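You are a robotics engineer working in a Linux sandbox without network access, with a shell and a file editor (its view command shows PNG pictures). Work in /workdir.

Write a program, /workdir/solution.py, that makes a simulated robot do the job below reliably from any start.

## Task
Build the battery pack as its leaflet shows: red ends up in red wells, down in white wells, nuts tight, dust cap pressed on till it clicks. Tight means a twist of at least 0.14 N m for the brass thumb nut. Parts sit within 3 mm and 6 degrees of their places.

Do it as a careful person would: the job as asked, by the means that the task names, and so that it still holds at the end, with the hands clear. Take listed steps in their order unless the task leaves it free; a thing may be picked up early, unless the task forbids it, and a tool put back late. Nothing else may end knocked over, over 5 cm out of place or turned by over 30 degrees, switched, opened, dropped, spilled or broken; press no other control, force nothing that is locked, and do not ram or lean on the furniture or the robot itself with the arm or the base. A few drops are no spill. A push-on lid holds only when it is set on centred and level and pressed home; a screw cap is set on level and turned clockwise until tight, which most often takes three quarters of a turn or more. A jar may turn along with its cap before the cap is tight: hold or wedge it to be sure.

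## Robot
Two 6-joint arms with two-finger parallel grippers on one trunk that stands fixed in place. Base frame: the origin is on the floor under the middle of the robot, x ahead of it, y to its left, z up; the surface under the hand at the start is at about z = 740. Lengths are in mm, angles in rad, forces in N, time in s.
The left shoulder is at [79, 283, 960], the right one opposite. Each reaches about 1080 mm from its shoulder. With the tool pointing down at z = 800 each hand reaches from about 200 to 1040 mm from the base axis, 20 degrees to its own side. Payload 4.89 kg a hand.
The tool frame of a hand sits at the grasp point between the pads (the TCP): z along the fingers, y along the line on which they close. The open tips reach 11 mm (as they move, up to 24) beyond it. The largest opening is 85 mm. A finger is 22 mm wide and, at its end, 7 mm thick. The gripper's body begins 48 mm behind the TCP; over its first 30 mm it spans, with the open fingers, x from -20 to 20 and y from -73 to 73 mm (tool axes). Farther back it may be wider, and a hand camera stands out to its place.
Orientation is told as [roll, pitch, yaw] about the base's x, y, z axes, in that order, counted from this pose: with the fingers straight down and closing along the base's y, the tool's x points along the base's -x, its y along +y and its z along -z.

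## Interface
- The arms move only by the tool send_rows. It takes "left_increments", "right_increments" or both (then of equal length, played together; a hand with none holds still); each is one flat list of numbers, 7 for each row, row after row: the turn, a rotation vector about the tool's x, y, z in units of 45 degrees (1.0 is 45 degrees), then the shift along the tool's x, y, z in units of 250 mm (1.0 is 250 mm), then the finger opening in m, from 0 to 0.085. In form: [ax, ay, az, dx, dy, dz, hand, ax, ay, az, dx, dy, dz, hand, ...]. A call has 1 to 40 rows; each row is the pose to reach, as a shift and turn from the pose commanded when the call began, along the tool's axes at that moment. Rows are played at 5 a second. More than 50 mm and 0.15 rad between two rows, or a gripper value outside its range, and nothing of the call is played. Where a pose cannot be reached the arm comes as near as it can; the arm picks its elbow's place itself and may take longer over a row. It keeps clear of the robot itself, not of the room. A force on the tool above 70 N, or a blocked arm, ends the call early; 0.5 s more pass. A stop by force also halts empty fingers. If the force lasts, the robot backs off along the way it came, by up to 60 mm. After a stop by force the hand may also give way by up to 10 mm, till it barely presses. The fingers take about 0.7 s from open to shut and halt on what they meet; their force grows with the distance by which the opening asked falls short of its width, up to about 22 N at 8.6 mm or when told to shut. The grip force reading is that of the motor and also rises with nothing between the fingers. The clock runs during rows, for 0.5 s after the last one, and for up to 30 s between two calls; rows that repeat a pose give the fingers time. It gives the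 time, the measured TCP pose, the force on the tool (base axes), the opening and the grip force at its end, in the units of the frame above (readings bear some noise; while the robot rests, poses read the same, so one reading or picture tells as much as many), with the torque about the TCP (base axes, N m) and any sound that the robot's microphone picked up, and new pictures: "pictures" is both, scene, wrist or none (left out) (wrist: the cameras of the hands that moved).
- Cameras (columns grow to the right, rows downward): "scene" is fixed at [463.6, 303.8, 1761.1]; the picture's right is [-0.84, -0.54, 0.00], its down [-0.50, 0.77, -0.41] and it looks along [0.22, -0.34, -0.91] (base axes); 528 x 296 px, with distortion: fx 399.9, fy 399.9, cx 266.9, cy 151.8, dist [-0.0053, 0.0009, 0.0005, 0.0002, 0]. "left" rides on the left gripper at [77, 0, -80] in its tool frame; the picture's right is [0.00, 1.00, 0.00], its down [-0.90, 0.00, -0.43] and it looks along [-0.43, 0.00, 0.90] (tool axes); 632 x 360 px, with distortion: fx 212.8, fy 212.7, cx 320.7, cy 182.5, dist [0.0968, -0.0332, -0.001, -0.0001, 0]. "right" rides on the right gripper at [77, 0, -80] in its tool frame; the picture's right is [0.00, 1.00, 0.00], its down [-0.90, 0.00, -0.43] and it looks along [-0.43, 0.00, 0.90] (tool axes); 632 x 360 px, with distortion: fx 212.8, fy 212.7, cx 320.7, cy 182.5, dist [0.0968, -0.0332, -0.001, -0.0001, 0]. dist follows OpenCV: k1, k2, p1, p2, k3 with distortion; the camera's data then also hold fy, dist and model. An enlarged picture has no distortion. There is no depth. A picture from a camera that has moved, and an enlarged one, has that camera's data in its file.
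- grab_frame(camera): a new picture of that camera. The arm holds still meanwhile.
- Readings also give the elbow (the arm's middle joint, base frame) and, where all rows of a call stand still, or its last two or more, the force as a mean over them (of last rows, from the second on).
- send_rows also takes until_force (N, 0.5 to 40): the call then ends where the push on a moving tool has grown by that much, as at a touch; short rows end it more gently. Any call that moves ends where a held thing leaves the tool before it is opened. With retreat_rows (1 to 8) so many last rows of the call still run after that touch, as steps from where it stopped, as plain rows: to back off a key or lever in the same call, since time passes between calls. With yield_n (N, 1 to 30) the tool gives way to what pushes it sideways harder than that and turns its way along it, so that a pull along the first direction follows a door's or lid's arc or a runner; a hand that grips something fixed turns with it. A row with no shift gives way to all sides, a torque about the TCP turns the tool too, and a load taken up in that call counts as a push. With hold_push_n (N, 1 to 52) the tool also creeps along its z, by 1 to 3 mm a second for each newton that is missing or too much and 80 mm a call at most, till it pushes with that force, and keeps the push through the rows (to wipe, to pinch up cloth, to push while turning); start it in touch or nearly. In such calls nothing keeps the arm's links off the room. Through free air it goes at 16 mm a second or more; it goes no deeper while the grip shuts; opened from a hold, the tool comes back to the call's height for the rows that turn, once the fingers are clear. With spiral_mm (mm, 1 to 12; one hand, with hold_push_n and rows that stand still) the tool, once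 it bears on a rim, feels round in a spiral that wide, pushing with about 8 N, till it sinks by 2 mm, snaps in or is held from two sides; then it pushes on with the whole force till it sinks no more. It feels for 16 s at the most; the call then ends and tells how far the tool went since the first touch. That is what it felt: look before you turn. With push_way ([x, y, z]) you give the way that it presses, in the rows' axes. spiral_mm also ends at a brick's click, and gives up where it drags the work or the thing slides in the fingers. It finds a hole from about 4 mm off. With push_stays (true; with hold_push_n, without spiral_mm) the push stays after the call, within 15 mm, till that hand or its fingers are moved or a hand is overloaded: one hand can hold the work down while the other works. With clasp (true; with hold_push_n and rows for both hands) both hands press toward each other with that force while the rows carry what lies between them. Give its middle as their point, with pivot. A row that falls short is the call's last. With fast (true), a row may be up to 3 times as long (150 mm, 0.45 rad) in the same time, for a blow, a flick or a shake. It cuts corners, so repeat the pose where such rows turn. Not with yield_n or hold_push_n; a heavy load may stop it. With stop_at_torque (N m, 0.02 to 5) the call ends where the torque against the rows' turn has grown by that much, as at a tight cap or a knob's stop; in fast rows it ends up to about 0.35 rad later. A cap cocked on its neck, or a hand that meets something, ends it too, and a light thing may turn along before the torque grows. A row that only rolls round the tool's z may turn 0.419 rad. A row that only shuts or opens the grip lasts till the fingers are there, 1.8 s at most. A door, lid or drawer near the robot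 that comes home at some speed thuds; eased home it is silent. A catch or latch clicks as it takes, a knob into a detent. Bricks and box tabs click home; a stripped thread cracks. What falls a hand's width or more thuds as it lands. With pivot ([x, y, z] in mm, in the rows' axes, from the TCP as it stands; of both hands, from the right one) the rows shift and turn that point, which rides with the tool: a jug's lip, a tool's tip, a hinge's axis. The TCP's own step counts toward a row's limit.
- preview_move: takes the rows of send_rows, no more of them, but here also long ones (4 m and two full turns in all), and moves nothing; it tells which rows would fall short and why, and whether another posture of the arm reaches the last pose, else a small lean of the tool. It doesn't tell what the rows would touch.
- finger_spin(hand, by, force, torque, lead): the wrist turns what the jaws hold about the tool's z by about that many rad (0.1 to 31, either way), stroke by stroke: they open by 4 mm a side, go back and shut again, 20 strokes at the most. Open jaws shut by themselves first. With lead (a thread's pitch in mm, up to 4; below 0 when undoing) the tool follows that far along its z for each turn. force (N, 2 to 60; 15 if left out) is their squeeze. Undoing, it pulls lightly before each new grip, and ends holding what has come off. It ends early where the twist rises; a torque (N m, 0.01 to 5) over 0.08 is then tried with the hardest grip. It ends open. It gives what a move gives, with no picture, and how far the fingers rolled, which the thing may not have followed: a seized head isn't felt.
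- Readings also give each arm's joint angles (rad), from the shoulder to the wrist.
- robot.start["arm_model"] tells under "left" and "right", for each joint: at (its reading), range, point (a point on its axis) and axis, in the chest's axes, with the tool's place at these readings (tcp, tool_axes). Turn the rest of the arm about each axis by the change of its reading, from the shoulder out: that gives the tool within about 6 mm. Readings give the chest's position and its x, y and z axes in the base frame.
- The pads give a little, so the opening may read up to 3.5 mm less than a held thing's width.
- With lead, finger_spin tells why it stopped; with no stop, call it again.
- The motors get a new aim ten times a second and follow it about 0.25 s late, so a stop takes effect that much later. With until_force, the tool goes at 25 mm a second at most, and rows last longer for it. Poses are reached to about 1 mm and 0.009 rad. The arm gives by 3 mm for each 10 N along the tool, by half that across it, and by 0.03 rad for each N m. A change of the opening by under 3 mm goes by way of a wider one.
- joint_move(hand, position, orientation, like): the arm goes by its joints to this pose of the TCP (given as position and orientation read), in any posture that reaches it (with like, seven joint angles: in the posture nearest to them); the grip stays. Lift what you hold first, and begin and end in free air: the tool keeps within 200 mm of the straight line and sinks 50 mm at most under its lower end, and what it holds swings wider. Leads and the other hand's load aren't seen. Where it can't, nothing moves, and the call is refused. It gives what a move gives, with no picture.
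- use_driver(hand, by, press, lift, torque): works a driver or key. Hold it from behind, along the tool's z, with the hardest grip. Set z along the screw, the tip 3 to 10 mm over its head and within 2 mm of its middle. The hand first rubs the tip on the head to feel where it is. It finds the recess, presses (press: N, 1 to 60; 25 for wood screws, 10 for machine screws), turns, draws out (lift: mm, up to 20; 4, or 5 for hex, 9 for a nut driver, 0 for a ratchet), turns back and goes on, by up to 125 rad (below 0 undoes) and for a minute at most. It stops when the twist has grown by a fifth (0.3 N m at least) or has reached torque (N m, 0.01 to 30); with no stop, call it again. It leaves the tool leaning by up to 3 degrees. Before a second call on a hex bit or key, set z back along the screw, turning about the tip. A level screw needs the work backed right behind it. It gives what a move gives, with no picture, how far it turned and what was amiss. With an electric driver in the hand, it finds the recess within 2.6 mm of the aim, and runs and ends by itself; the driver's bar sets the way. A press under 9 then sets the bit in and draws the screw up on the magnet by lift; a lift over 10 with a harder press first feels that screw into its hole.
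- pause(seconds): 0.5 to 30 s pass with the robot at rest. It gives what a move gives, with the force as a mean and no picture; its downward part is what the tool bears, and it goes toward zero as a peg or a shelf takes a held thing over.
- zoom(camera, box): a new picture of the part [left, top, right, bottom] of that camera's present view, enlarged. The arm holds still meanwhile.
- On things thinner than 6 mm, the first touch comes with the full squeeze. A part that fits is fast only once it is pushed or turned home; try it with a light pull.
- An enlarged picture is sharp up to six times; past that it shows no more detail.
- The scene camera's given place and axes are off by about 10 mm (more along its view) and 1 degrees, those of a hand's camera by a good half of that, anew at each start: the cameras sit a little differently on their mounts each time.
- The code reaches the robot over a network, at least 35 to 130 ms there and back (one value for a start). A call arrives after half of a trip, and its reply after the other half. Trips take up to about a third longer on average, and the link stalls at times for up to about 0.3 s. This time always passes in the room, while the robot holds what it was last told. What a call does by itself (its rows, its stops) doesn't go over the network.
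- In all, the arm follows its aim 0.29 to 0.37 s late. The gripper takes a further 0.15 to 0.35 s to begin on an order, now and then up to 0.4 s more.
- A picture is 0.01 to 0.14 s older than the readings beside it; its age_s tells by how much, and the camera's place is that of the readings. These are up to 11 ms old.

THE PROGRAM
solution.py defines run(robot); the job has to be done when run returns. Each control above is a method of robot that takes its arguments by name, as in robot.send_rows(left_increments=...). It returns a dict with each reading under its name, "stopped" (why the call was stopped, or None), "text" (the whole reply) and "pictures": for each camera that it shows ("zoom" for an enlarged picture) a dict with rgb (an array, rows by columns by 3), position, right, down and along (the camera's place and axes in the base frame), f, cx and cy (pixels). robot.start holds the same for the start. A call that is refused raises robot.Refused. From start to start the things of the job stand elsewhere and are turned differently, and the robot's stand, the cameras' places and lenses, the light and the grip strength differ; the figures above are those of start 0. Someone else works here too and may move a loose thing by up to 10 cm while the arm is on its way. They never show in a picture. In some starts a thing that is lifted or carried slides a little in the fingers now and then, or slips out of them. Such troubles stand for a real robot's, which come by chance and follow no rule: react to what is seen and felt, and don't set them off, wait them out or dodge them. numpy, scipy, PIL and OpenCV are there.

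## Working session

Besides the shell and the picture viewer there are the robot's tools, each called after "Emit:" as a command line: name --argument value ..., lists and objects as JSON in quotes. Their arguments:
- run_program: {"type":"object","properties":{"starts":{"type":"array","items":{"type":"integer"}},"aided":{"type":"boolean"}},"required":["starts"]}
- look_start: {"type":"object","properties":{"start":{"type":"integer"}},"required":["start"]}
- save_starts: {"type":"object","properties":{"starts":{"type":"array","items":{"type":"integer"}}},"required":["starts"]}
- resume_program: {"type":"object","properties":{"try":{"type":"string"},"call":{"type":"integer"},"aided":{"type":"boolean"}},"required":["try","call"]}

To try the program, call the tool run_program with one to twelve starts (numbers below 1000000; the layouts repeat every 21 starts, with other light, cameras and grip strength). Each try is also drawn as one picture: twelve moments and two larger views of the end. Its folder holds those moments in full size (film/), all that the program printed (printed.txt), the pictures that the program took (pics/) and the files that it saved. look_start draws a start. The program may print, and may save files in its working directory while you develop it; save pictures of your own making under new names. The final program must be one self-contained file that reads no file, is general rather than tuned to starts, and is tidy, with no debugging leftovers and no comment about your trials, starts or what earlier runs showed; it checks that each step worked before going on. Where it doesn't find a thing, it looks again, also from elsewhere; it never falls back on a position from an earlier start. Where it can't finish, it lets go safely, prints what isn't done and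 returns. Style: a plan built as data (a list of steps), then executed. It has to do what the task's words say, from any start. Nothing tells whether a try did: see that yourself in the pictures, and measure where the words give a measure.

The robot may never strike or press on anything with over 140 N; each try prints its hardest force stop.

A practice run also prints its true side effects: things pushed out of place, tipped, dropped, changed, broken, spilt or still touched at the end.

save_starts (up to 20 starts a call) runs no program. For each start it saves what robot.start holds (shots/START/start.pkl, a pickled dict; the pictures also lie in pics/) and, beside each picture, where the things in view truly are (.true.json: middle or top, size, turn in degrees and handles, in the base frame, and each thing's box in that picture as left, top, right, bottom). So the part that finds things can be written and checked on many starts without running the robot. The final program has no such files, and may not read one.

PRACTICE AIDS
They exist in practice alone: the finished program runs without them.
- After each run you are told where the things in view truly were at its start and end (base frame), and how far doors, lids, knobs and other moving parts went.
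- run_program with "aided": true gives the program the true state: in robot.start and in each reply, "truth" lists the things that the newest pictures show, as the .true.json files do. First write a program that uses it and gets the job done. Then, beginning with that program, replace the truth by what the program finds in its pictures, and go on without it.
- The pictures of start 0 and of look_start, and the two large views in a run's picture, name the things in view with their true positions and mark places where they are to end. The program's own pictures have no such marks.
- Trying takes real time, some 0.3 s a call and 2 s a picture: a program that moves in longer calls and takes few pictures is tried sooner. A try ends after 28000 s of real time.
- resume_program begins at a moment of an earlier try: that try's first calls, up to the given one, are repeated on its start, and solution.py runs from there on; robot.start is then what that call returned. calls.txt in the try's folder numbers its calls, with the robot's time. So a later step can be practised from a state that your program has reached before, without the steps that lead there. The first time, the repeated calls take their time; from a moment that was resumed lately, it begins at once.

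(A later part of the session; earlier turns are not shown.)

```bash
cd /workdir; cat src/e_skills.py | head -330
```

```text
# ---------------------------------------------------------------- taking parts up

@dataclass(frozen=True, eq=False)
class Hold:
    """A way to grip a part."""
    width: float
    tips: float             # height of the finger tips over the part's foot
    turn: float = 0.0       # from the part's y to the line on which the fingers close
    aside: float = 0.0      # from the part's middle, across that line
    forward: float = 0.0    # the same, growing with the lean
    footing: np.ndarray = field(default_factory=pose)       # the side that counts as the foot

    def tool(self, lean):
        tips = (np.copysign(self.aside, lean) + self.forward * np.sin(lean), 0,
                self.tips * np.cos(lean) + 11 * abs(np.sin(lean)))
        tool = tool_pose(tips, 0, lean) @ shift(z=-tip_reach(self.width))
        return self.footing @ spin(self.turn) @ tool

    @property
    def finger_ends(self):
        """The corners of the finger tips, open and closed, in the tool frame."""
        return [(x, y * (gap / 2 + 7), tip_reach(gap))
                for gap in (self.width, self.opening) for x in (11, -11) for y in (1, -1)]

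    @property
    def opening(self):
        return min(self.width + 13, Hand.OPEN)


def plate_holds(length, width):
    return [Hold(width, 1.3), Hold(length, 1.3, np.pi / 2, 27)]


HOLDS = {CELL_RED_UP: [Hold(21, 51)], CELL_RED_DOWN: [Hold(21, 51)],
         BOARD: [Hold(7, 58.5), Hold(52, 50, np.pi / 2)], SLEEVE: [Hold(13, 12)],
         GRID: plate_holds(80, 65), CONTACTS: plate_holds(76, 58), LID: plate_holds(76, 58),
         NUT: [Hold(22, 3, forward=8.5)], CAP: [Hold(16, 5), Hold(23, 5, np.pi / 2)]}
LEANS = (0, 0.15, -0.15, 0.3, -0.3, 0.45, -0.45, 0.6, -0.6, 0.8, -0.8, 1.0, -1.0)
MOST_LEAN, HOVER = 1.1, 105
TIGHT, SNUG, TIGHTENING = 0.15, 0.06, 0.19      # twists in N m


@lru_cache
def holds_from_below(shape):
    """Holds with which a part that lies on its head is tipped over."""
    return [replace(hold, footing=shape.flip) for hold in HOLDS[shape] if shape not in UPSIDE_DOWN]


@lru_cache
def holds_from_the_side(shape):
    """Holds by foot and top, with which a fallen part is taken out of a corner."""
    holds = []
    for quarter in (0, np.pi / 2)[:1 + bool(shape.period)]:
        half, thickness = carry(spin(-quarter), shape.skin)[:, 1].max(), shape.levels[-1]
        side = spin(quarter) @ pose((0, -half, thickness / 2), (-np.pi / 2, 0, 0))
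        tips = max(1.3, 2 * half - 18)
        holds += [Hold(thickness, tips, turn, footing=side) for turn in (0, np.pi)]
    return holds


def most_upright(shape, grip):
    """The pose on the level 0, as upright as the hand allows, in which it can let go of a part."""
    swing, rest = swing_of(inverse(grip)), np.eye(4)
    excess = 1 - MOST_LEAN / max(np.linalg.norm(swing), MOST_LEAN)
    for share in np.linspace(excess, 1, 20) if excess else ():
        rest = pose(turn=-share * swing) @ shift(z=-shape.height / 2)
        rest = shift(z=-carry(rest, shape.skin)[:, 2].min()) @ rest
        tool, width = rest @ inverse(grip), min(2 * np.abs(carry(grip, shape.skin)[:, 1]).max(), 80)
        if (carry(tool, gripper(round(width)).skin)[:, 2].min() > 0.3
                and carry(tool, CAMERA_CORNERS)[:, 2].min() > 12):
            break
    return rest


@dataclass
class Grasp:
    hand: Hand
    part: Part
    hold: Hold
    lean: float
    shape: Shape            # what the part is in the hand, which may take it upside down
    turn: np.ndarray        # from the part's frame to that shape's
    rise: float = 0.0       # to keep the finger tips off what the part lies on
    cost: float = 0.0

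    @property
    def tool(self):
        return shift(z=self.rise) @ self.part.pose @ self.turn @ self.hold.tool(self.lean)

    @property
    def bite(self):
        """How far the part stands behind the finger tips."""
        local = carry(inverse(self.tool) @ self.part.pose, self.part.shape.skin)
        return tip_reach(self.hold.width) - local[np.abs(local[:, 0]) < 25, 2].min()


@lru_cache(None)
def tilt_left(shape, hold, lean):
    """How far from upright a part is when it is put down after this kind of grasp."""
    return tilt(most_upright(shape, inverse(hold.tool(lean))))


def seat_for(bench, hand, grip, step):
    """The best of a step's seats that the hand can serve with this grip, or None."""
    best, best_cost = None, np.inf
    for turn in step.turns:
        seat = step.seat @ spin(turn)
        tool = bench.case @ seat @ inverse(grip)
        above = shift(z=STUD_TOP + 14 - seat[2, 3]) @ tool
        crosswise = step.crosswise and abs((inverse(bench.case) @ tool)[0, 1]) > 0.5
        if tilt(tool @ DOWN) < 0.12 and hand.reaches(tool, above) and not crosswise:
            cost = hand.awkwardness(tool)
            if cost < best_cost:
                best, best_cost = seat, cost
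    return best


def grasps_on(hand, part, lean):
    """All grasps with this lean that the hand can reach."""
    ways, holds = [(part.shape, np.eye(4))], HOLDS[part.shape]
    if part.awry:
        holds = holds + (holds_from_below(part.shape) if lean else holds_from_the_side(part.shape))
        if part.shape in UPSIDE_DOWN:
            ways.append((UPSIDE_DOWN[part.shape], part.shape.upending))
    floor = max(TABLE, carry(part.pose, part.shape.skin)[:, 2].min()) + 1
    turns = np.arange(0, 2 * np.pi, part.shape.period or np.pi / 12)
    for (shape, flip), (rank, hold), turn in itertools.product(ways, enumerate(holds), turns):
        grasp = Grasp(hand, part, hold, lean, shape, flip @ spin(turn))
        if part.awry:
            grasp.rise = max(0, floor - carry(grasp.tool, hold.finger_ends)[:, 2].min())
        tool, left = grasp.tool, tilt_left(shape, hold, lean)
        if (tilt(tool @ DOWN) < MOST_LEAN and grasp.rise < 6
                and hand.reaches(tool, shift(z=20) @ tool)
                and (left or carry(hold.tool(lean), CAMERA_CORNERS)[:, 2].min() > 15)):
            grasp.cost = (2 * min(rank, 1) + 4 * grasp.rise
                          + 40 * (left > 0) + 100 * max(0, left - 1))
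            yield grasp


def choose_grasp(bench, parts, step):
    """The grasp with most room that, if possible, needs no second grasp."""
    grasps = []
    for part in parts:
        points = bench.obstacles(but=part)
        for lean, hand in itertools.product(LEANS, bench.hands):
            if lean and min((grasp.cost for grasp in grasps), default=np.inf) < 20 + 20 * abs(lean):
                break
            for grasp in grasps_on(hand, part, lean):
                tool, hold, suits = grasp.tool, grasp.hold, grasp.shape is step.shape
                room = clearance(hand, tool, hold.opening, points)
                direct = not (lean or hold.aside or part.awry) and (
                    not suits or seat_for(bench, hand, inverse(hold.tool(0)), step) is not None)
                grasp.cost += (8 * max(0, 5 - room) + 0.3 * max(0, 20 - room) + 20 * (not direct)
                               + 20 * max(abs(lean), tilt(tool @ DOWN)) + 8 * (not suits)
                               + hand.awkwardness(tool) + 3 * (hand.side * tool[1, 3] < -50)
                               + sum(15 * (old.hold is hold) * (1 + (old.lean == lean))
                                     for old in bench.failed_grasps))
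                grasps.append(grasp)
    if not grasps:
        raise Trouble(f'no hand reaches the {step.shape.name}')
    return min(grasps, key=lambda grasp: grasp.cost)


def squared(grip):
    """A measured grip as the closing pads leave it: centred, and turned only about their line."""
    pitch = np.arctan2(grip[0, 2], grip[2, 2])
    upright = pose(turn=(0, -pitch, 0)) @ grip
    turn = np.round(heading(upright) / (np.pi / 2)) * np.pi / 2
    return pose(grip[:3, 3] * (1, 0, 1), (0, pitch, 0)) @ spin(turn)


def line_up(bench, grasp):
    """Brings the open fingers up to a part and measures it; tells whether the grasp stands."""
    hand, part = grasp.hand, grasp.part
    shape, planned = part.shape, part.pose
    bench.travel(hand, hand.within_reach(grasp.tool @ shift(z=-HOVER)), Hand.OPEN)
    first = hand.look(corners(shape, planned, 8)) if part.sought else bench.measure_part(hand, part)
    if not first:
        return bench.miss(part)
    if part.shape is not shape or apart(planned, part.pose) > 8 or not hand.reaches(grasp.tool):
        return False
    hand.move(hand.within_reach(grasp.tool @ shift(z=-grasp.bite - 45)), opening=grasp.hold.opening)
    hand.move(grasp.tool @ shift(z=-grasp.bite - 12))
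    second, others = hand.look(corners(shape, part.pose, 8)), bench.things(but=part)
    fit = refine([first, second], shape, part.pose, ON_TABLE, others, part.awry, 2.0)
    near = refine([second], shape, fit.pose, ON_TABLE, others, part.awry)
    note(f'near {fit.support:.2f} {(near.pose - fit.pose)[:2, 3]}', near, part.pose, shape, second)
    if near.support < (0.3 if part.awry else 0.45):
        if part.sought:
            bench.failed_grasps.append(grasp)
        return bench.miss(part)
    part.pose = nearest_turn(fit.pose, part.pose, shape.period)
    return True


def take(bench, grasp):
    """Picks a part up, unless it has to be sought or planned for anew."""
    def give_up(why):
        bench.failed_grasps.append(grasp)
        hand.set_fingers(hold.opening)
        hand.move(hand.aim @ shift(z=-grasp.bite - 10), pace=0.5)
        raise Trouble(f'the fingers {why} the {part.shape.name}')

    hand, part, hold = grasp.hand, grasp.part, grasp.hold
    if not line_up(bench, grasp):
        return
    hand.move(grasp.tool @ shift(z=-grasp.bite - 5))
    if hand.feel(grasp.tool, 4, 3):
        if (inverse(hand.aim) @ grasp.tool)[2, 3] > 3:
            give_up('met something beside')
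        hand.move(hand.aim @ shift(z=-0.5))
    grip = inverse(hand.tool) @ part.pose @ grasp.turn
    grip = squared(grip @ hold.footing) @ inverse(hold.footing)
    hand.set_fingers(0)
    note(f'gap {hand.gap:.1f}', grip[:3, 3], (inverse(hand.tool) @ part.pose)[:3, 3])
    if not hold.width - 4.5 < hand.gap < hold.width + 2:
        give_up('did not close on')
    hand.held, hand.grip = grasp.shape, grip
    bench.failed_grasps = []
    bench.loose.remove(part)
    bench.clear_ground(part.shape, part.pose)
    hand.move(shift(z=20) @ hand.aim, pace=0.3)
    if part.awry:
        set_aside(bench, hand, fallen=tilt(part.pose @ grasp.turn) > 0.25)


def release(hand, widen):
    hand.held = None
    hand.set_fingers(hand.gap + widen)


def free_place(bench, hand):
    """The pose on the mat, in easy reach, at which the held part and the hand have most room."""
    points, rest = bench.obstacles(), most_upright(hand.held, hand.grip)
    points = points[points[:, 2] > TABLE + 5]
    low, high = bench.mat[0] + 70, bench.mat[1] - 70
    spots = []
    for x, y in itertools.product(np.arange(low[0], 800, 25), np.arange(low[1], high[1], 25)):
        room = np.linalg.norm(points[:, :2] - (x, y), axis=1).min() - hand.held.radius
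        spots.append((8 * max(0, 8 - room) - min(room, 60) + 0.03 * np.hypot(x - 600, y), x, y))
    places = []
    for (cost, x, y), yaw in itertools.product(sorted(spots)[:40], np.arange(12) * np.pi / 6):
        place = pose((x, y, TABLE), (0, 0, yaw)) @ rest
        tool = place @ inverse(hand.grip)
        if hand.reaches(tool, shift(z=130) @ tool, tool @ shift(z=-70)):
            room = clearance(hand, tool, Hand.OPEN, points)
            places.append((cost + 8 * max(0, 12 - room) + 4 * hand.awkwardness(tool), place))
    if not places:
        raise Trouble(f'there is no free spot for the {hand.held.name}')
    return min(places, key=lambda pair: pair[0])[1]


def set_aside(bench, hand, fallen=False):
    """Puts the held part on the mat; one that had fallen has to be looked at again."""
    part = Part(hand.held, free_place(bench, hand))
    bench.travel(hand, shift(z=25) @ part.pose @ inverse(hand.grip))
    hand.feel(shift(z=-4) @ part.pose @ inverse(hand.grip), 2.5, 1.5)
    note('aside', part.pose[:2, 3], (hand.tool @ hand.grip - part.pose)[2, 3], tilt(part.pose))
    release(hand, 11)
    if fallen or tilt(part.pose):
        bench.astray = part
    else:
        bench.loose.insert(0, part)
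    hand.move(hand.aim @ shift(z=-65), pace=0.5)


MEETING = pose((540, 0, 1050), (0, 0, np.radians(30)))


def turn_over(bench, giver):
    """Passes a cell to the other hand, which grips its other end."""
    taker, hold = bench.other(giver), HOLDS[giver.held][0]
    nominal = inverse(hold.tool(0))
    flip = giver.held.upending
    cell = MEETING @ pose(turn=(-giver.side * np.pi / 2, 0, 0)) @ shift(z=-giver.held.height / 2)
    bench.travel(giver, pose(cell[:3, 2] * 100) @ cell @ inverse(giver.grip))
    ready = cell @ flip @ inverse(nominal) @ shift(z=-50)
    bench.travel(taker, ready, hold.opening + 6, alone=False)
    giver.move(cell @ inverse(giver.grip))
    goal = nearest_turn(giver.tool @ giver.grip, cell, 0) @ flip @ inverse(nominal)
    taker.move(goal @ shift(z=-30))
    if taker.feel(goal, 4, 3):
        taker.move(goal @ shift(z=-50))
        raise Trouble('the hands did not meet')
    grip = inverse(taker.tool) @ giver.tool @ giver.grip @ flip
    taker.set_fingers(0)
    note(f'gap {taker.gap:.1f}', taker.read('contact_force'))
    if abs(taker.gap - giver.gap) > 3:
        taker.set_fingers(hold.opening)
        taker.move(goal @ shift(z=-50))
        raise Trouble('the cell was not taken over')
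    taker.held = UPSIDE_DOWN[giver.held]
    taker.grip = squared(nearest_turn(grip, nominal, 0))
    release(giver, 15)
    giver.move(giver.aim @ shift(z=-110))
    bench.park(giver)
    return taker


def fetch(bench, step):
    """Ends with the step's part in a hand that can serve its seat."""
    for _ in range(12):
        hand = next((hand for hand in bench.hands if hand.held), None)
        kind = [part for part in bench.loose if part.shape.name == step.shape.name]
        if bench.astray:
            bench.seek()
        elif hand is None and not kind:
            bench.astray = Part(step.shape, bench.case)
        elif hand is None:
            ranks = [[p for p in kind if p.awry], [p for p in kind if p.shape is step.shape], kind]
            take(bench, choose_grasp(bench, next(filter(None, ranks)), step))
        elif hand.held is not step.shape:
            turn_over(bench, hand)
        elif seat_for(bench, hand, hand.grip, step) is None:
            set_aside(bench, hand)
        else:
            return hand, seat_for(bench, hand, hand.grip, step)
    raise Trouble(f'no {step.shape.name} could be taken up')


# ---------------------------------------------------------------- fitting parts

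def search_offsets(spacing):
    """Small shifts to try one after another, the nearest first."""
    offsets = [np.zeros(2)] * 2
    for radius, count in ((spacing, 5), (2 * spacing, 9)):
        angles = np.arange(count) * 4 * np.pi / count
        offsets += list(radius * np.c_[np.cos(angles), np.sin(angles)])
```

```bash
cd /workdir; cat src/e_skills.py | tail -n +331; cat src/f_plan.py
```

```text
    return offsets


def lower_in(bench, hand, step, seat):
    """Brings the held part over its seat and lowers it, by touch, till it is in."""
    def tool_at(z, offset=(0, 0)):
        return bench.case @ shift(*offset, z - seat[2, 3]) @ seat @ inverse(hand.grip)

    def foot():
        return (inverse(bench.case) @ hand.tool @ hand.grip)[:3, 3]

    bench.travel(hand, tool_at(CARRY))
    if not bench.grip_holds(hand) and not step.failures:
        raise Trouble(f'the {step.shape.name} has slid in the fingers')
    bench.measure_case(hand)
    hand.move(tool_at(CARRY - 2))
    if hand.feel(tool_at(step.mouth + 4), 4, 4):
        raise Trouble(f'the {step.shape.name} met something above its place')
    offsets = search_offsets(0.7)
    offset, level = offsets.pop(0), step.mouth
    for _ in range(24):
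        hand.move(tool_at(level + 2, offset))
        note('from', (foot() - seat[:3, 3]).round(2))
        touched = hand.feel(tool_at(step.depth, offset), 3, 1.5)
        level = foot()[2]
        note(f'peck {offset.round(1)} to {(foot() - seat[:3, 3]).round(2)}', touched,
             hand.read('contact_force'), hand.read('ft_torque'))
        if not touched or level < step.home:
            return
        if level < step.mouth - 2:
            rub = (hand.push() @ bench.case[:3, :3])[:2]
            offset = (foot() - seat[:3, 3])[:2] + 0.5 * rub / max(1, np.linalg.norm(rub))
            note('rub', rub)
        elif offsets and level < step.mouth + 4:
            offset = offsets.pop(0)
        else:
            break
    raise Trouble(f'the {step.shape.name} does not go in')


def withdraw(bench, hand):
    """Takes the fingers straight up, away from the pack, and opens them."""
    hand.move(shift(z=25) @ hand.aim, pace=0.4)
    hand.move(bench.lifted(hand, hand.aim))
    hand.set_fingers(Hand.OPEN)


def let_go(bench, hand, widen):
    bench.astray = Part(*hand.load[0])
    release(hand, widen)


def note_fitted(bench, step, seat):
    bench.fitted.append((step.shape, seat))
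    bench.astray = None


def tamp(bench, hand, step, x, force):
    """Presses on the top of a part with the shut finger tips."""
    top = bench.case @ step.seat @ shift(x, 0, step.shape.levels[-1])
    tool = min((top @ spin(yaw) @ Hold(0, 0).tool(0) for yaw in (0, np.pi)), key=hand.awkwardness)
    bench.travel(hand, shift(z=25) @ tool, 0)
    hand.feel(shift(z=-force / 3) @ tool, force, 1.5)
    note('tamp', hand.tool[2, 3] - tool[2, 3], hand.read('contact_force'))
    withdraw(bench, hand)


def in_place_already(bench, step):
    """Whether a part that left the fingers earlier has found its seat after all."""
    if not bench.astray or apart(bench.astray.pose, bench.case @ step.seat) > 25:
        return False
    try:
        return bench.sits_at(bench.overlook()[0], step.shape, step.seat, step.slack, True)
    except Trouble:
        return False


def insert(bench, step):
    if in_place_already(bench, step):
        return note_fitted(bench, step, step.seat)
    hand, seat = fetch(bench, step)
    lower_in(bench, hand, step, seat)
    let_go(bench, hand, 5)
    withdraw(bench, hand)
    for x in [*step.press_points, None]:
        if bench.sits_at(hand, step.shape, seat):
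            return note_fitted(bench, step, seat)
        if x is not None:
            tamp(bench, hand, step, x, 7)
    raise Trouble(f'the {step.shape.name} does not sit in its place')


def round_nut(bench, hand, foot):
    """The tool pose with the fingers round a nut that has its foot at this pose in the case."""
    place = (bench.case @ foot)[:3, 3]
    return pose(place, (0, 0, hand.bearing(tool_pose(place)))) @ HOLDS[NUT][0].tool(0)


def screw_on(bench, step):
    """Sets a nut on its stud and runs it down to just above the lid, which would rock under it."""
    if in_place_already(bench, step):
        hand = bench.nearest_hand(bench.case)
        bench.travel(hand, shift(z=30) @ round_nut(bench, hand, step.seat), 32)
    else:
        hand, seat = fetch(bench, step)
        lower_in(bench, hand, step, seat)
        let_go(bench, hand, 8)
    rise = THREAD_TOP - step.seat[2, 3]
    hand.move(round_nut(bench, hand, step.seat @ shift(z=rise)))
    left, stopped = (rise - 0.2) / PITCH * 2 * np.pi, None
    while left > 0.3 and not stopped:
        turned, stopped = hand.twirl(min(left, 31), SNUG)
        left -= max(turned, 1)
    withdraw(bench, hand)
    if not bench.sits_at(hand, NUT, step.seat, 2.2):
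        raise Trouble('the nut did not run down its thread')
    note_fitted(bench, step, step.seat)


def resists(hand, torque):
    """Whether the nut between the fingers stands still under this twist."""
    start, opening = hand.tool, hand.opening
    hand.set_fingers(0)
    rows = [hand.aim @ spin(0.03 * row) for row in range(1, 11)]
    stopped = hand.play(rows, stop_at_torque=torque)
    turned = np.linalg.norm(turn_of(inverse(start) @ hand.tool))
    note('resists', stopped, turned, hand.read('ft_torque'), hand.gap, hand.read('finger_force'))
    hand.set_fingers(opening)
    return bool(stopped) and turned < 0.2


def tighten(bench, step):
    hand = bench.nearest_hand(bench.case)
    bench.travel(hand, bench.lifted(hand, round_nut(bench, hand, step.seat)), Hand.OPEN)
    bench.measure_case(hand)
    hand.move(shift(z=25) @ round_nut(bench, hand, step.seat), opening=32)
    if hand.feel(round_nut(bench, hand, step.seat), 4, 3):
        withdraw(bench, hand)
        raise Trouble('the fingers met something beside the nut')
    for _ in range(3):
        stopped = hand.twirl(12, step.twist)[1]
        if stopped and (step.twist < TIGHT or resists(hand, TIGHT)):
            withdraw(bench, hand)
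            return bench.measure_case(hand)
    withdraw(bench, hand)
    raise Trouble('the nut is not tight')


def press_on(bench, step):
    """Sets the cap on and presses it till it clicks, if need be with the finger tips."""
    def clicked():
        return any('snap' in sound or 'click' in sound for sound in hand.link.sounds)

    hand = bench.nearest_hand(bench.case)
    if not in_place_already(bench, step):
        hand.link.sounds.clear()
        hand, seat = fetch(bench, step)
        lower_in(bench, hand, step, seat)
        hand.feel(shift(z=-15) @ hand.aim, 25, 1)
        note('pressed', (inverse(bench.case @ seat) @ hand.tool @ hand.grip)[:3, 3], hand.read('contact_force'))
        let_go(bench, hand, 5)
        withdraw(bench, hand)
    if not clicked():
        tamp(bench, hand, step, 0, 38)
    if not bench.sits_at(hand, CAP, step.seat, 3 if clicked() else 1.5):
        raise Trouble('the cap is not pressed home')
    note_fitted(bench, step, step.seat)


# ---------------------------------------------------------------- the plan

ATTEMPTS = 10


@dataclass
class Step:
    text: str
    skill: object
    shape: Shape
    seat: np.ndarray            # the part's final pose in the case's frame
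    mouth: float = STUD_TOP     # height of its foot where it begins to engage
    home: float = 0.0           # a touch below this height means that it is in
    depth: float = 0.0          # it is not lowered beyond this height
    turns: tuple = (0, np.pi)   # turns about its upright axis that leave the seat the same
    crosswise: bool = True      # the fingers have room only when they close across the case
    press_points: tuple = ()    # along the case, where to press on it if it sticks
    slack: float = 3.0          # how far above its seat it counts as set on
    twist: float = 0.0
    failures: int = 0


def red_wells(bench):
    """For each well, whether it is red rather than white."""
    view = bench.overlook()[1]
    rings = [spot(11.4, DECK, '', x, y).outline(DECK, 1.0)[0] for x, y in WELLS]
    shares = [view.share('red', ring, bench.case) for ring in rings]
    note('wells', np.round(shares, 2))
    return [share > 0.3 for share in shares]


def make_plan(reds):
    """The steps of the leaflet, in its order."""
    plan = [Step(f'cell {number}', insert, CELL_RED_UP if red else CELL_RED_DOWN,
                 shift(x, y, WELL_FLOOR), mouth=DECK, home=DECK - 4, depth=DECK - 6.5,
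                 press_points=(0,))
            for number, ((x, y), red) in enumerate(zip(WELLS, reds), 1)]
    plan.append(Step('monitor board', insert, BOARD, shift(z=SLOT_FLOOR), mouth=DECK,
                     home=DECK - 1.3, depth=DECK - 4, press_points=(14, -14, 13, -13)))
    plan += [Step(f'sleeve {number}', insert, SLEEVE, shift(x, 0, DECK), home=45, depth=DECK + 8)
             for number, x in enumerate(STUDS, 1)]
    plan += [Step('cell grid', insert, GRID, shift(z=52), home=55, depth=48),
             Step('contact board', insert, CONTACTS, shift(z=75), home=79, depth=70,
                  press_points=(0,)),
             Step('lid', insert, LID, shift(z=83), home=87, depth=78, press_points=(22, -22))]
    nuts = {number: shift(x, 0, 91) for number, x in enumerate(STUDS, 1)}
    plan += [Step(f'thumb nut {number}', screw_on, NUT, seat, home=100, depth=94,
                  turns=tuple(np.arange(8) * np.pi / 4), crosswise=False, slack=7)
             for number, seat in nuts.items()]
    plan += [Step(f'{verb} nut {number}', tighten, NUT, nuts[number], twist=twist)
             for verb, number, twist in [('snug', 2, SNUG), ('tighten', 1, TIGHTENING),
                                         ('tighten', 2, TIGHTENING), ('retighten', 1, TIGHTENING)]]
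    plan.append(Step('dust cap', press_on, CAP, shift(z=91), mouth=100, home=98.5, depth=88,
                     crosswise=False, slack=9))
    return plan


def empty_hands(bench):
    """Stands whatever is held on the mat."""
    for hand in bench.hands:
        if tilt(hand.aim @ DOWN) > 1.3:
            hand.move(hand.aim @ shift(z=-50))
    for hand in bench.hands:
        if hand.held:
            hand.feel(bench.lifted(hand, hand.aim), 10, 4)
            set_aside(bench, hand)


def carry_out(bench, step):
    """Does a step, starting afresh after any trouble; tells whether it is done."""
    while step.failures < ATTEMPTS:
        try:
            if step.failures:
                empty_hands(bench)
                if not bench.astray and not any(part.awry for part in bench.loose):
                    bench.overlook()
            step.skill(bench, step)
            return True
        except SETBACKS as trouble:
            print(f'{step.text}: {trouble}')
            step.failures += 1
            if isinstance(trouble, Dropped):
                bench.astray = Part(trouble.shape, trouble.frame)
    return False


def prepare(bench):
    """Surveys the table and makes the plan; it is empty if the case is not found."""
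    for _ in range(3):
        try:
            bench.survey()
            return make_plan(red_wells(bench))
        except SETBACKS as trouble:
            print(f'survey: {trouble}')
    return []


def stand_clear(bench):
    """Leaves nothing in the fingers and takes the hands away."""
    for hand in bench.hands * 2:
        try:
            empty_hands(bench)
            bench.park(hand)
        except SETBACKS as trouble:
            print(f'standing clear: {trouble}')


def run(robot):
    bench = Bench(robot)
    plan = prepare(bench)
    undone = list(itertools.dropwhile(lambda step: carry_out(bench, step), plan))
    stand_clear(bench)
    if plan and not undone:
        print('The battery pack is built.')
    else:
        print('Not done:', ', '.join(step.text for step in undone) or 'all steps')
```

```bash
cd /workdir; cat src/c_hands.py; cat dev/hook.py
```

```text
# ---------------------------------------------------------------- moving

class Link:
    """The robot and its latest readings."""

    def __init__(self, robot):
        self.robot = robot
        self.reading = dict(robot.start)
        self.sounds = []

    def do(self, control, **arguments):
        try:
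            reply = getattr(self.robot, control)(**arguments)
        except self.robot.Refused as refusal:
            raise Trouble(f'{control} was refused: {refusal}') from refusal
        self.reading.update(reply)
        self.sounds.append(str(reply.get('heard', '')))
        return reply


def swing_of(tool):
    """The shortest turn that takes straight down to the direction of the fingers."""
    axis = np.cross([0, 0, -1], tool[:3, 2]) + 1e-9 * tool[:3, 1]
    return axis * np.arctan2(np.linalg.norm(axis), -tool[2, 2]) / np.linalg.norm(axis)


class Hand:
    """One arm with its gripper and its camera."""

    OPEN = 85.0

    def __init__(self, link, name):
        self.link, self.name = link, name
        self.side = 1 if name == 'left' else -1
        first_joint = link.reading['arm_model'][name]['point'][0]
        self.base = np.add(link.reading['chest position'], first_joint)
        self.camera = Camera(link.reading['pictures'][name])
        self.rest = tool_pose((450, 440 * self.side, 1060))
        self.aim = self.tool        # the commanded pose, from which rows count
        self.opening = self.OPEN
        self.held = None            # the part in the fingers
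        self.grip = np.eye(4)       # its pose in the tool frame

    def read(self, what):
        return np.array(self.link.reading[f'{self.name}_{what}'], float)

    @property
    def tool(self):
        turn = Rotation.from_euler('xyz', self.read('orientation')).as_rotvec()
        return pose(self.read('position'), turn) @ DOWN

    @property
    def gap(self):
        return float(self.read('finger_gap'))

    @property
    def load(self):
        """The held part and its pose, as a list that may be empty."""
        return [(self.held, self.tool @ self.grip)] if self.held else []

    def bearing(self, tool):
        """The direction of the upright plane in which the arm folds."""
        x, y, _ = carry(tool, (0, 0, -242)) - self.base
        return np.arctan2(y, x) + self.side * np.arcsin(min(1, 134 / np.hypot(x, y)))

    def awkwardness(self, tool):
        """How far the wrist is rolled from its middle."""
        return abs(wrap(yaw_of(tool) - self.bearing(tool)))

    def posture(self, tool):
        """Points along the forearm and wrist for this tool pose, or None if it is out of reach."""
        bearing, along, back = self.bearing(tool), tool[:3, 2], tool[:3, 0]
        across = np.array([np.sin(bearing), -np.cos(bearing), 0])
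        axis = np.cross(across, along)
        if np.linalg.norm(axis) < 0.25:
            return None
        axis /= np.linalg.norm(axis)
        wrist = carry(tool, (0, 0, -242))
        joint = wrist - 100 * axis - 134 * self.side * across
        stretch = np.linalg.norm(joint - self.base)
        roll = np.arctan2(np.cross(axis, back) @ along, -axis @ back)
        if not 220 < stretch < 812 or abs(roll) > 2.92:
            return None
        lift = np.arccos((425 ** 2 + stretch ** 2 - 392 ** 2) / (2 * 425 * stretch))
        elbow = self.base + carry(pose(turn=across * lift), joint - self.base) * 425 / stretch
        return np.array([wrist, wrist - 100 * axis, joint, *np.linspace(joint, elbow, 5)[1:]])

    def reaches(self, *tools):
        return all(self.posture(tool) is not None for tool in tools)

    def within_reach(self, tool):
        """The pose, drawn toward the shoulder as far as it takes to reach it, if that helps."""
        inward = (self.base - tool[:3, 3]) * [1, 1, 0]
        nearer = (pose(share * inward) @ tool for share in np.arange(0, 0.5, 0.01))
        return next(filter(self.reaches, nearer), tool)

    def line(self, start, goal, shares):
        """Poses on the straight way, turning in the sense that the wrist allows."""
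        ends = []
        for tool in (start, goal):
            swing, bearing = swing_of(tool), self.bearing(tool)
            yaw = bearing + wrap(yaw_of(pose(turn=-swing) @ tool) - bearing)
            ends.append(np.r_[tool[:3, 3], swing, yaw])
        steps = [ends[0] + share * (ends[1] - ends[0]) for share in shares]
        return [pose(step[:3], step[3:6]) @ spin(step[6]) @ DOWN for step in steps]

    def play(self, poses, **options):
        """Sends one row for each pose and tells why the call was stopped, if it was."""
        rows = []
        for target in poses:
            step = inverse(self.aim) @ target
            rows += [*turn_of(step) / (np.pi / 4), *step[:3, 3] / 250, self.opening / 1000]
        options[f'{self.name}_increments'] = [float(value) for value in rows]
        gap = self.gap
        stopped = self.link.do('send_rows', pictures='none', **options)['stopped']
        self.follow(poses[-1], stopped)
        if self.held and not self.opening and (self.gap < 3 or 'left the tool' in (stopped or '')):
            note('DROP', self.held.name, (self.tool @ self.grip)[:3, 3], self.gap, stopped)
            dropped, self.held = Dropped(*self.load[0]), None
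            self.set_fingers(gap + 8)
            raise dropped
        return stopped

    def follow(self, goal, stopped):
        """Keeps track of the commanded pose, which the measured one follows with some play."""
        miss = inverse(goal) @ self.tool
        if stopped:
            self.aim = self.tool
        elif np.linalg.norm(self.read('contact_force')) > 4:
            self.aim = goal
        elif np.linalg.norm(miss[:3, 3]) > 2.5 or np.linalg.norm(turn_of(miss)) > 0.02:
            self.aim = self.tool
        else:
            self.aim = goal @ pose(0.1 * miss[:3, 3], 0.1 * turn_of(miss))

    def move(self, goal, pace=1.0, opening=None):
        """Goes through free air, easing in and out."""
        if opening is not None:
            self.opening = opening
        probe = self.line(self.aim, goal, np.linspace(0, 1, 9))
        steps = [inverse(a) @ b for a, b in zip(probe, probe[1:])]
        length = 8 * max(max(np.linalg.norm(s[:3, 3]) / 44, np.linalg.norm(turn_of(s)) / 0.135)
                         for s in steps)
        count = int(np.ceil(1.5 * length / pace)) + 1
        if count > 38:
            self.move(probe[4], pace)
            return self.move(goal, pace)
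        time = np.arange(1, count + 1) / count
        stopped = self.play(self.line(self.aim, goal, [*time ** 2 * (3 - 2 * time), 1]))
        if stopped:
            raise Trouble(f'the {self.name} hand was stopped: {stopped}')

    def feel(self, goal, force, step=2.0):
        """Goes slowly till the push has grown by force, and tells whether it met something."""
        count = int(np.clip(np.ceil(np.linalg.norm((goal - self.aim)[:3, 3]) / step), 1, 40))
        shares = np.arange(1, count + 1) / count
        return bool(self.play(self.line(self.aim, goal, shares), until_force=force))

    def push(self):
        """The force on the resting tool."""
        self.link.do('pause', seconds=0.5)
        return self.read('mean force')

    def set_fingers(self, opening):
        self.opening = float(np.clip(opening, 0, self.OPEN))
        self.play([self.aim] * 2)

    def twirl(self, angle, torque):
        """Spins what is between the fingers down its thread; tells how far, and if it stopped."""
        reply = self.link.do('finger_spin', hand=self.name, by=float(angle), force=15,
                             torque=torque, lead=PITCH)
        self.aim, self.opening = self.tool, self.gap
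        note('spin', angle, torque, reply['fingers rolled'], reply['stopped'], self.tool[:3, 3])
        return reply['fingers rolled'], reply['stopped']

    def view(self, box):
        reply = self.link.do('zoom', camera=self.name, box=[int(v) for v in box])
        return View(reply['pictures']['zoom'], self.camera, self.tool, round(self.gap))

    def look(self, points):
        """An enlarged picture that holds these points."""
        return self.view(self.camera.box_round(carry(inverse(self.tool), points)))


# ---- development hook
import pickle, time as _time, traceback
np.set_printoptions(precision=2, suppress=True, linewidth=200)
_S = dict(n=0, link=None, log=[], t0=_time.time(), bench=None)
_F = open('log.txt', 'w')
def note(text, *rest):
    t = _S['link'].reading['time_s'] if _S['link'] else 0
    if rest and isinstance(rest[0], Fit):
        fit, before = rest[:2]
        d = inverse(before) @ fit.pose
        line = f'{text} sup {fit.support:.2f}/{fit.count} at {fit.pose[:3, 3]} d {d[:3, 3]} {np.degrees(turn_of(d))}'
        shape = rest[2] if len(rest) > 2 else CASE
        view = rest[3] if len(rest) > 3 else _S['view']
        _S['n'] += 1
        im = view.rgb.copy()
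        pts = [view.project(m[1], fit.pose) for m in fit.matches if m[0] is view]
        pts = pts[0] if pts else expected_edges(view, shape, fit.pose, (), False)[1]
        for u, v in pts:
            cv2.circle(im, (int(round(u * 16)), int(round(v * 16))), 12, (255, 0, 255) if shape.name != 'cell' else (0, 255, 255), -1, cv2.LINE_AA, 4)
        cv2.putText(im, f"{_S['n']} {text} {fit.support:.2f}", (5, 18), 0, 0.6, (0, 0, 0), 2)
        cv2.imwrite(f"o{_S['n']:03d}.jpg", im[..., ::-1])
        line = f"#{_S['n']} v{view.index} " + line
    else:
        line = ' '.join(str(x) for x in (text, *rest))
    _F.write(f"{t:6.1f} c{_S.get('calls', 0)} {line}\n"); _F.flush()
_do = Link.do
def _do2(self, control, **a):
    _S['link'] = self
    r = _do(self, control, **a)
    _S['calls'] = _S.get('calls', 0) + 1
    if r.get('stopped') and 'until_force' not in a: note('STOP', r['stopped'])
    for k in r:
        if 'sound' in k or 'hear' in k: note('SOUND', k, r[k])
    return r
Link.do = _do2
_view = Hand.view
def _view2(self, box):
    picture = self.link.do('zoom', camera=self.name, box=[int(v) for v in box])['pictures']['zoom']
    v = View(picture, self.camera, self.tool, round(self.gap))
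    v.index = len(_S['log'])
    pic = {k: x for k, x in picture.items() if k != 'rgb'}
    _S['log'].append(dict(pic=pic, call=_S['calls'], side=self.name, tool=self.tool, gap=self.gap, error=self.camera.error, mat=self.camera.mat,
                          held=_name(self.held), grip=self.grip, truth=self.link.reading.get('truth'),
                          known=[(_name(s), f) for s, f in _S['bench'].things()] if _S['bench'] and _S['bench'].case is not None else []))
    _S['view'] = v
    return v
Hand.view = _view2
_cal = calibrate
def calibrate(views, guesses):
    case = _cal(views, guesses); c = views[0].camera
    note('calib', c.error[:3, 3], turn_of(c.error) * 1000, case[:2, 3], round(np.degrees(heading(case)), 2))
    return case
_take = take
def take(bench, g):
    note(f'grasp {g.hand.name} {g.part.shape.name} at {g.part.pose[:2, 3]} cost {g.cost:.1f} yaw {yaw_of(g.tool):.2f} lean {g.lean} w {g.hold.width} tilt {tilt(g.tool @ DOWN):.2f} rise {g.rise:.1f}')
    return _take(bench, g)
_survey = Bench.survey
def _survey2(self):
    _S['bench'] = self
    _survey(self)
    note('survey', [(p.shape.name[:7], *p.pose[:2, 3].astype(int).tolist()) for p in self.loose])
Bench.survey = _survey2
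def _name(shape): return shape and [k for k, x in globals().items() if x is shape][0]
_carry_out = carry_out
def carry_out(bench, step):
    note('==', step.text)
    if step.text == globals().get('STOP_AT'): return False
    ok = _carry_out(bench, step)
    T = bench.hands[0].link.reading.get('truth')
    if T and (step.shape in (NUT, LID, BOARD, CAP)):
        note('truth', [(t['name'][-4:], *map(int, t['centre']), int(t['yaw']), t['tilt']) for t in T if t['name'][-3:] in ('nut', 'ase', 'lid', 'cap') and t['centre'][2] > 760 or 'monitor' in t['name'] and step.shape is BOARD])
    return ok
_print = print
def print(*a):
    note('PRINT', *a); _print(*a)
_run = run
def run(robot):
    try:
        _run(robot)
    except Exception:
        note(traceback.format_exc()); _print(traceback.format_exc()[-700:])
    finally:
        note('real', round(_time.time() - _S['t0']), 'cpu', round(_time.process_time()))
        pickle.dump(_S['log'], open('views.pkl', 'wb'))
_fetch = fetch
def fetch(bench, step):
    if bench.hands[0].link.reading['time_s'] > 3300:
        step.failures = 99
        raise Trouble('out of development time')
    return _fetch(bench, step)
```

```bash
cd /workdir; ls runs | tail -12; grep -n "PRINT" runs/020*/log.txt; echo; grep -n -B14 -A12 "does not sit" runs/020_start8/log.txt | cut -c1-200
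```

```text
018_start8
018_start9
019_start2
019_start4
019_start5
019_start8
020_start10
020_start11
020_start12
020_start13
020_start4
020_start8
runs/020_start10/log.txt:1:  70.3 c43 PRINT survey: the case is not clear in the pictures
runs/020_start10/log.txt:46: 277.7 c152 PRINT cell 1: the cell does not go in
runs/020_start10/log.txt:143: 708.2 c377 PRINT sleeve 1: the sleeve slipped out of the fingers
runs/020_start10/log.txt:165: 882.8 c459 PRINT sleeve 2: the sleeve has slid in the fingers
runs/020_start10/log.txt:276:1671.0 c710 PRINT The battery pack is built.
runs/020_start11/log.txt:252:1452.8 c604 PRINT The battery pack is built.
runs/020_start12/log.txt:167:1027.8 c533 PRINT lid: the case is not where it was
runs/020_start12/log.txt:238:1777.2 c697 PRINT dust cap: the dust cap has slid in the fingers
runs/020_start12/log.txt:253:1862.8 c739 PRINT The battery pack is built.
runs/020_start13/log.txt:120: 555.0 c291 PRINT monitor board: the monitor board does not go in
runs/020_start13/log.txt:157:1158.5 c531 PRINT sleeve 2: the sleeve is nowhere to be seen
runs/020_start13/log.txt:168:1611.0 c698 PRINT sleeve 2: the sleeve is nowhere to be seen
runs/020_start13/log.txt:179:2093.2 c874 PRINT sleeve 2: the sleeve is nowhere to be seen
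runs/020_start13/log.txt:190:2599.6 c1043 PRINT sleeve 2: the sleeve is nowhere to be seen
runs/020_start13/log.txt:201:3128.4 c1214 PRINT sleeve 2: the sleeve is nowhere to be seen
runs/020_start13/log.txt:212:3614.7 c1379 PRINT sleeve 2: the sleeve is nowhere to be seen
runs/020_start13/log.txt:213:3614.7 c1379 PRINT sleeve 2: out of development time
runs/020_start13/log.txt:214:3630.6 c1380 PRINT Not done: sleeve 2, cell grid, contact board, lid, thumb nut 1, thumb nut 2, snug nut 2, tighten nut 1, tighten nut 2, retighten nut 1, dust cap
runs/020_start4/log.txt:71: 357.7 c207 PRINT cell 6: the cell slipped out of the fingers
runs/020_start4/log.txt:91: 535.5 c285 PRINT monitor board: the monitor board slipped out of the fingers
runs/020_start4/log.txt:99: 613.3 c320 PRINT monitor board: the monitor board slipped out of the fingers
runs/020_start4/log.txt:106: 692.3 c356 PRINT monitor board: the monitor board slipped out of the fingers
runs/020_start4/log.txt:268:1817.4 c781 PRINT The battery pack is built.
runs/020_start8/log.txt:31: 226.2 c121 PRINT cell 2: the cell does not sit in its place
runs/020_start8/log.txt:275:1693.1 c723 PRINT The battery pack is built.

17- 172.6 c88 == cell 2
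18- 172.6 c88 grasp left cell at [750. 316.] cost 0.0 yaw -0.00 lean 0 w 21 tilt 0.00 rise 0.0
19- 177.1 c91 #8 v25 part 0.29 sup 0.53/259 at [754.27 317.01 740.  ] d [4.27 1.01 0.  ] [-0.  0. -0.]
20- 180.6 c94 #9 v26 near 0.51 [0.02 0.  ] sup 0.49/259 at [754.17 317.01 740.  ] d [-0.1  0.   0. ] [-0.  0. -0.]
21- 186.1 c97 gap 20.6 [-0.7  0.  74.2] [-0.55 -0.34 74.3 ]
22- 194.8 c102 #10 v27 grip sup 0.44/222 at [713.68 129.76 860.79] d [-0.56  0.18  0.  ] [-0. -0. -0.]
23- 194.8 c103 #11 v28 case sup 0.90/762 at [696.31 106.52 740.  ] d [-0.09  0.28  0.  ] [-0.   -0.   -0.04]
24- 203.5 c106 from [ 0.68  0.29 18.  ]
25- 205.6 c107 peck [0. 0.] to [ 0.37 -0.46 10.2 ] True [0.3 0.1 0.2] [ 0.04  0.04 -0.02]
26- 212.8 c112 #12 v29 case sup 0.91/711 at [696.25 106.35 740.  ] d [-0.11 -0.15 -0.  ] [-0.    0.    0.01]
27- 212.8 c113 #13 v30 seated sup 0.16/184 at [715.37 130.7  736.8 ] d [-0.03  0.3  -8.2 ] [0.01 0.   0.  ]
28- 221.2 c116 tamp -2.2415445571390364 [ 0.1  0.  -0.3]
29- 226.2 c120 #14 v31 case sup 0.89/710 at [696.09 106.47 740.  ] d [-0.12  0.16  0.  ] [-0.   -0.   -0.02]
30- 226.2 c121 #15 v32 seated sup 0.21/189 at [715.31 130.57 736.99] d [-0.    0.03 -8.  ] [-0.08 -0.01 -0.  ]
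31: 226.2 c121 PRINT cell 2: the cell does not sit in its place
32- 230.7 c124 #16 v33 case sup 0.89/771 at [696.39 106.43 740.  ] d [ 0.28 -0.12 -0.  ] [-0.   -0.    0.04]
33- 230.7 c125 #17 v34 case sup 0.87/730 at [696.4  106.41 740.  ] d [ 0.   -0.03 -0.  ] [-0.   -0.   -0.01]
34- 253.0 c137 #18 v35 seated sup 0.25/777 at [715.64 130.25 729.37] d [ -0.04  -0.23 -15.63] [-0.32  0.06  0.  ]
35- 304.0 c161 #19 v46 seek [713.02 181.25 753.  ] fill 1.08 tilt 1.54 sup 0.72/1249 at [755.37 194.18 749.62] d [42.35 12.93 -3.38] [ 47.77 -75.35 -25.9 ]
36- 304.0 c161 grasp left cell at [755.37 194.18] cost 53.7 yaw -2.86 lean -1.0 w 21 tilt 0.60 rise 0.0
37- 337.6 c168 #20 v48 near 0.66 [-0.19  0.09] sup 0.68/345 at [755.19 194.53 749.62] d [-0.29  0.25  0.08] [0.03 0.04 0.  ]
38- 343.7 c171 gap 20.8 [-31.91   0.    44.81] [27.2   0.67  6.74]
39- 368.5 c177 aside [530.  -2.] 0.8447062854555725 0.0
40- 429.9 c206 #21 v56 seek [530.  -2. 761.] fill 0.14 tilt 3.14 sup 0.79/1362 at [528.72  -1.16 810.63] d [-1.28  0.84 49.63] [-170.75   56.74   -0.28]
41- 429.9 c206 grasp right cell at [528.83  -1.15] cost 0.1 yaw 0.41 lean 0 w 21 tilt 0.00 rise 0.0
42- 453.6 c212 #22 v58 near 0.81 [-0.05  0.09] sup 0.94/259 at [528.89  -0.83 740.  ] d [-0.15  0.29  0.  ] [-0. -0.  0.]
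43- 459.6 c215 gap 20.8 [-0.5  0.  75. ] [-0.32 -0.47 74.9 ]
```

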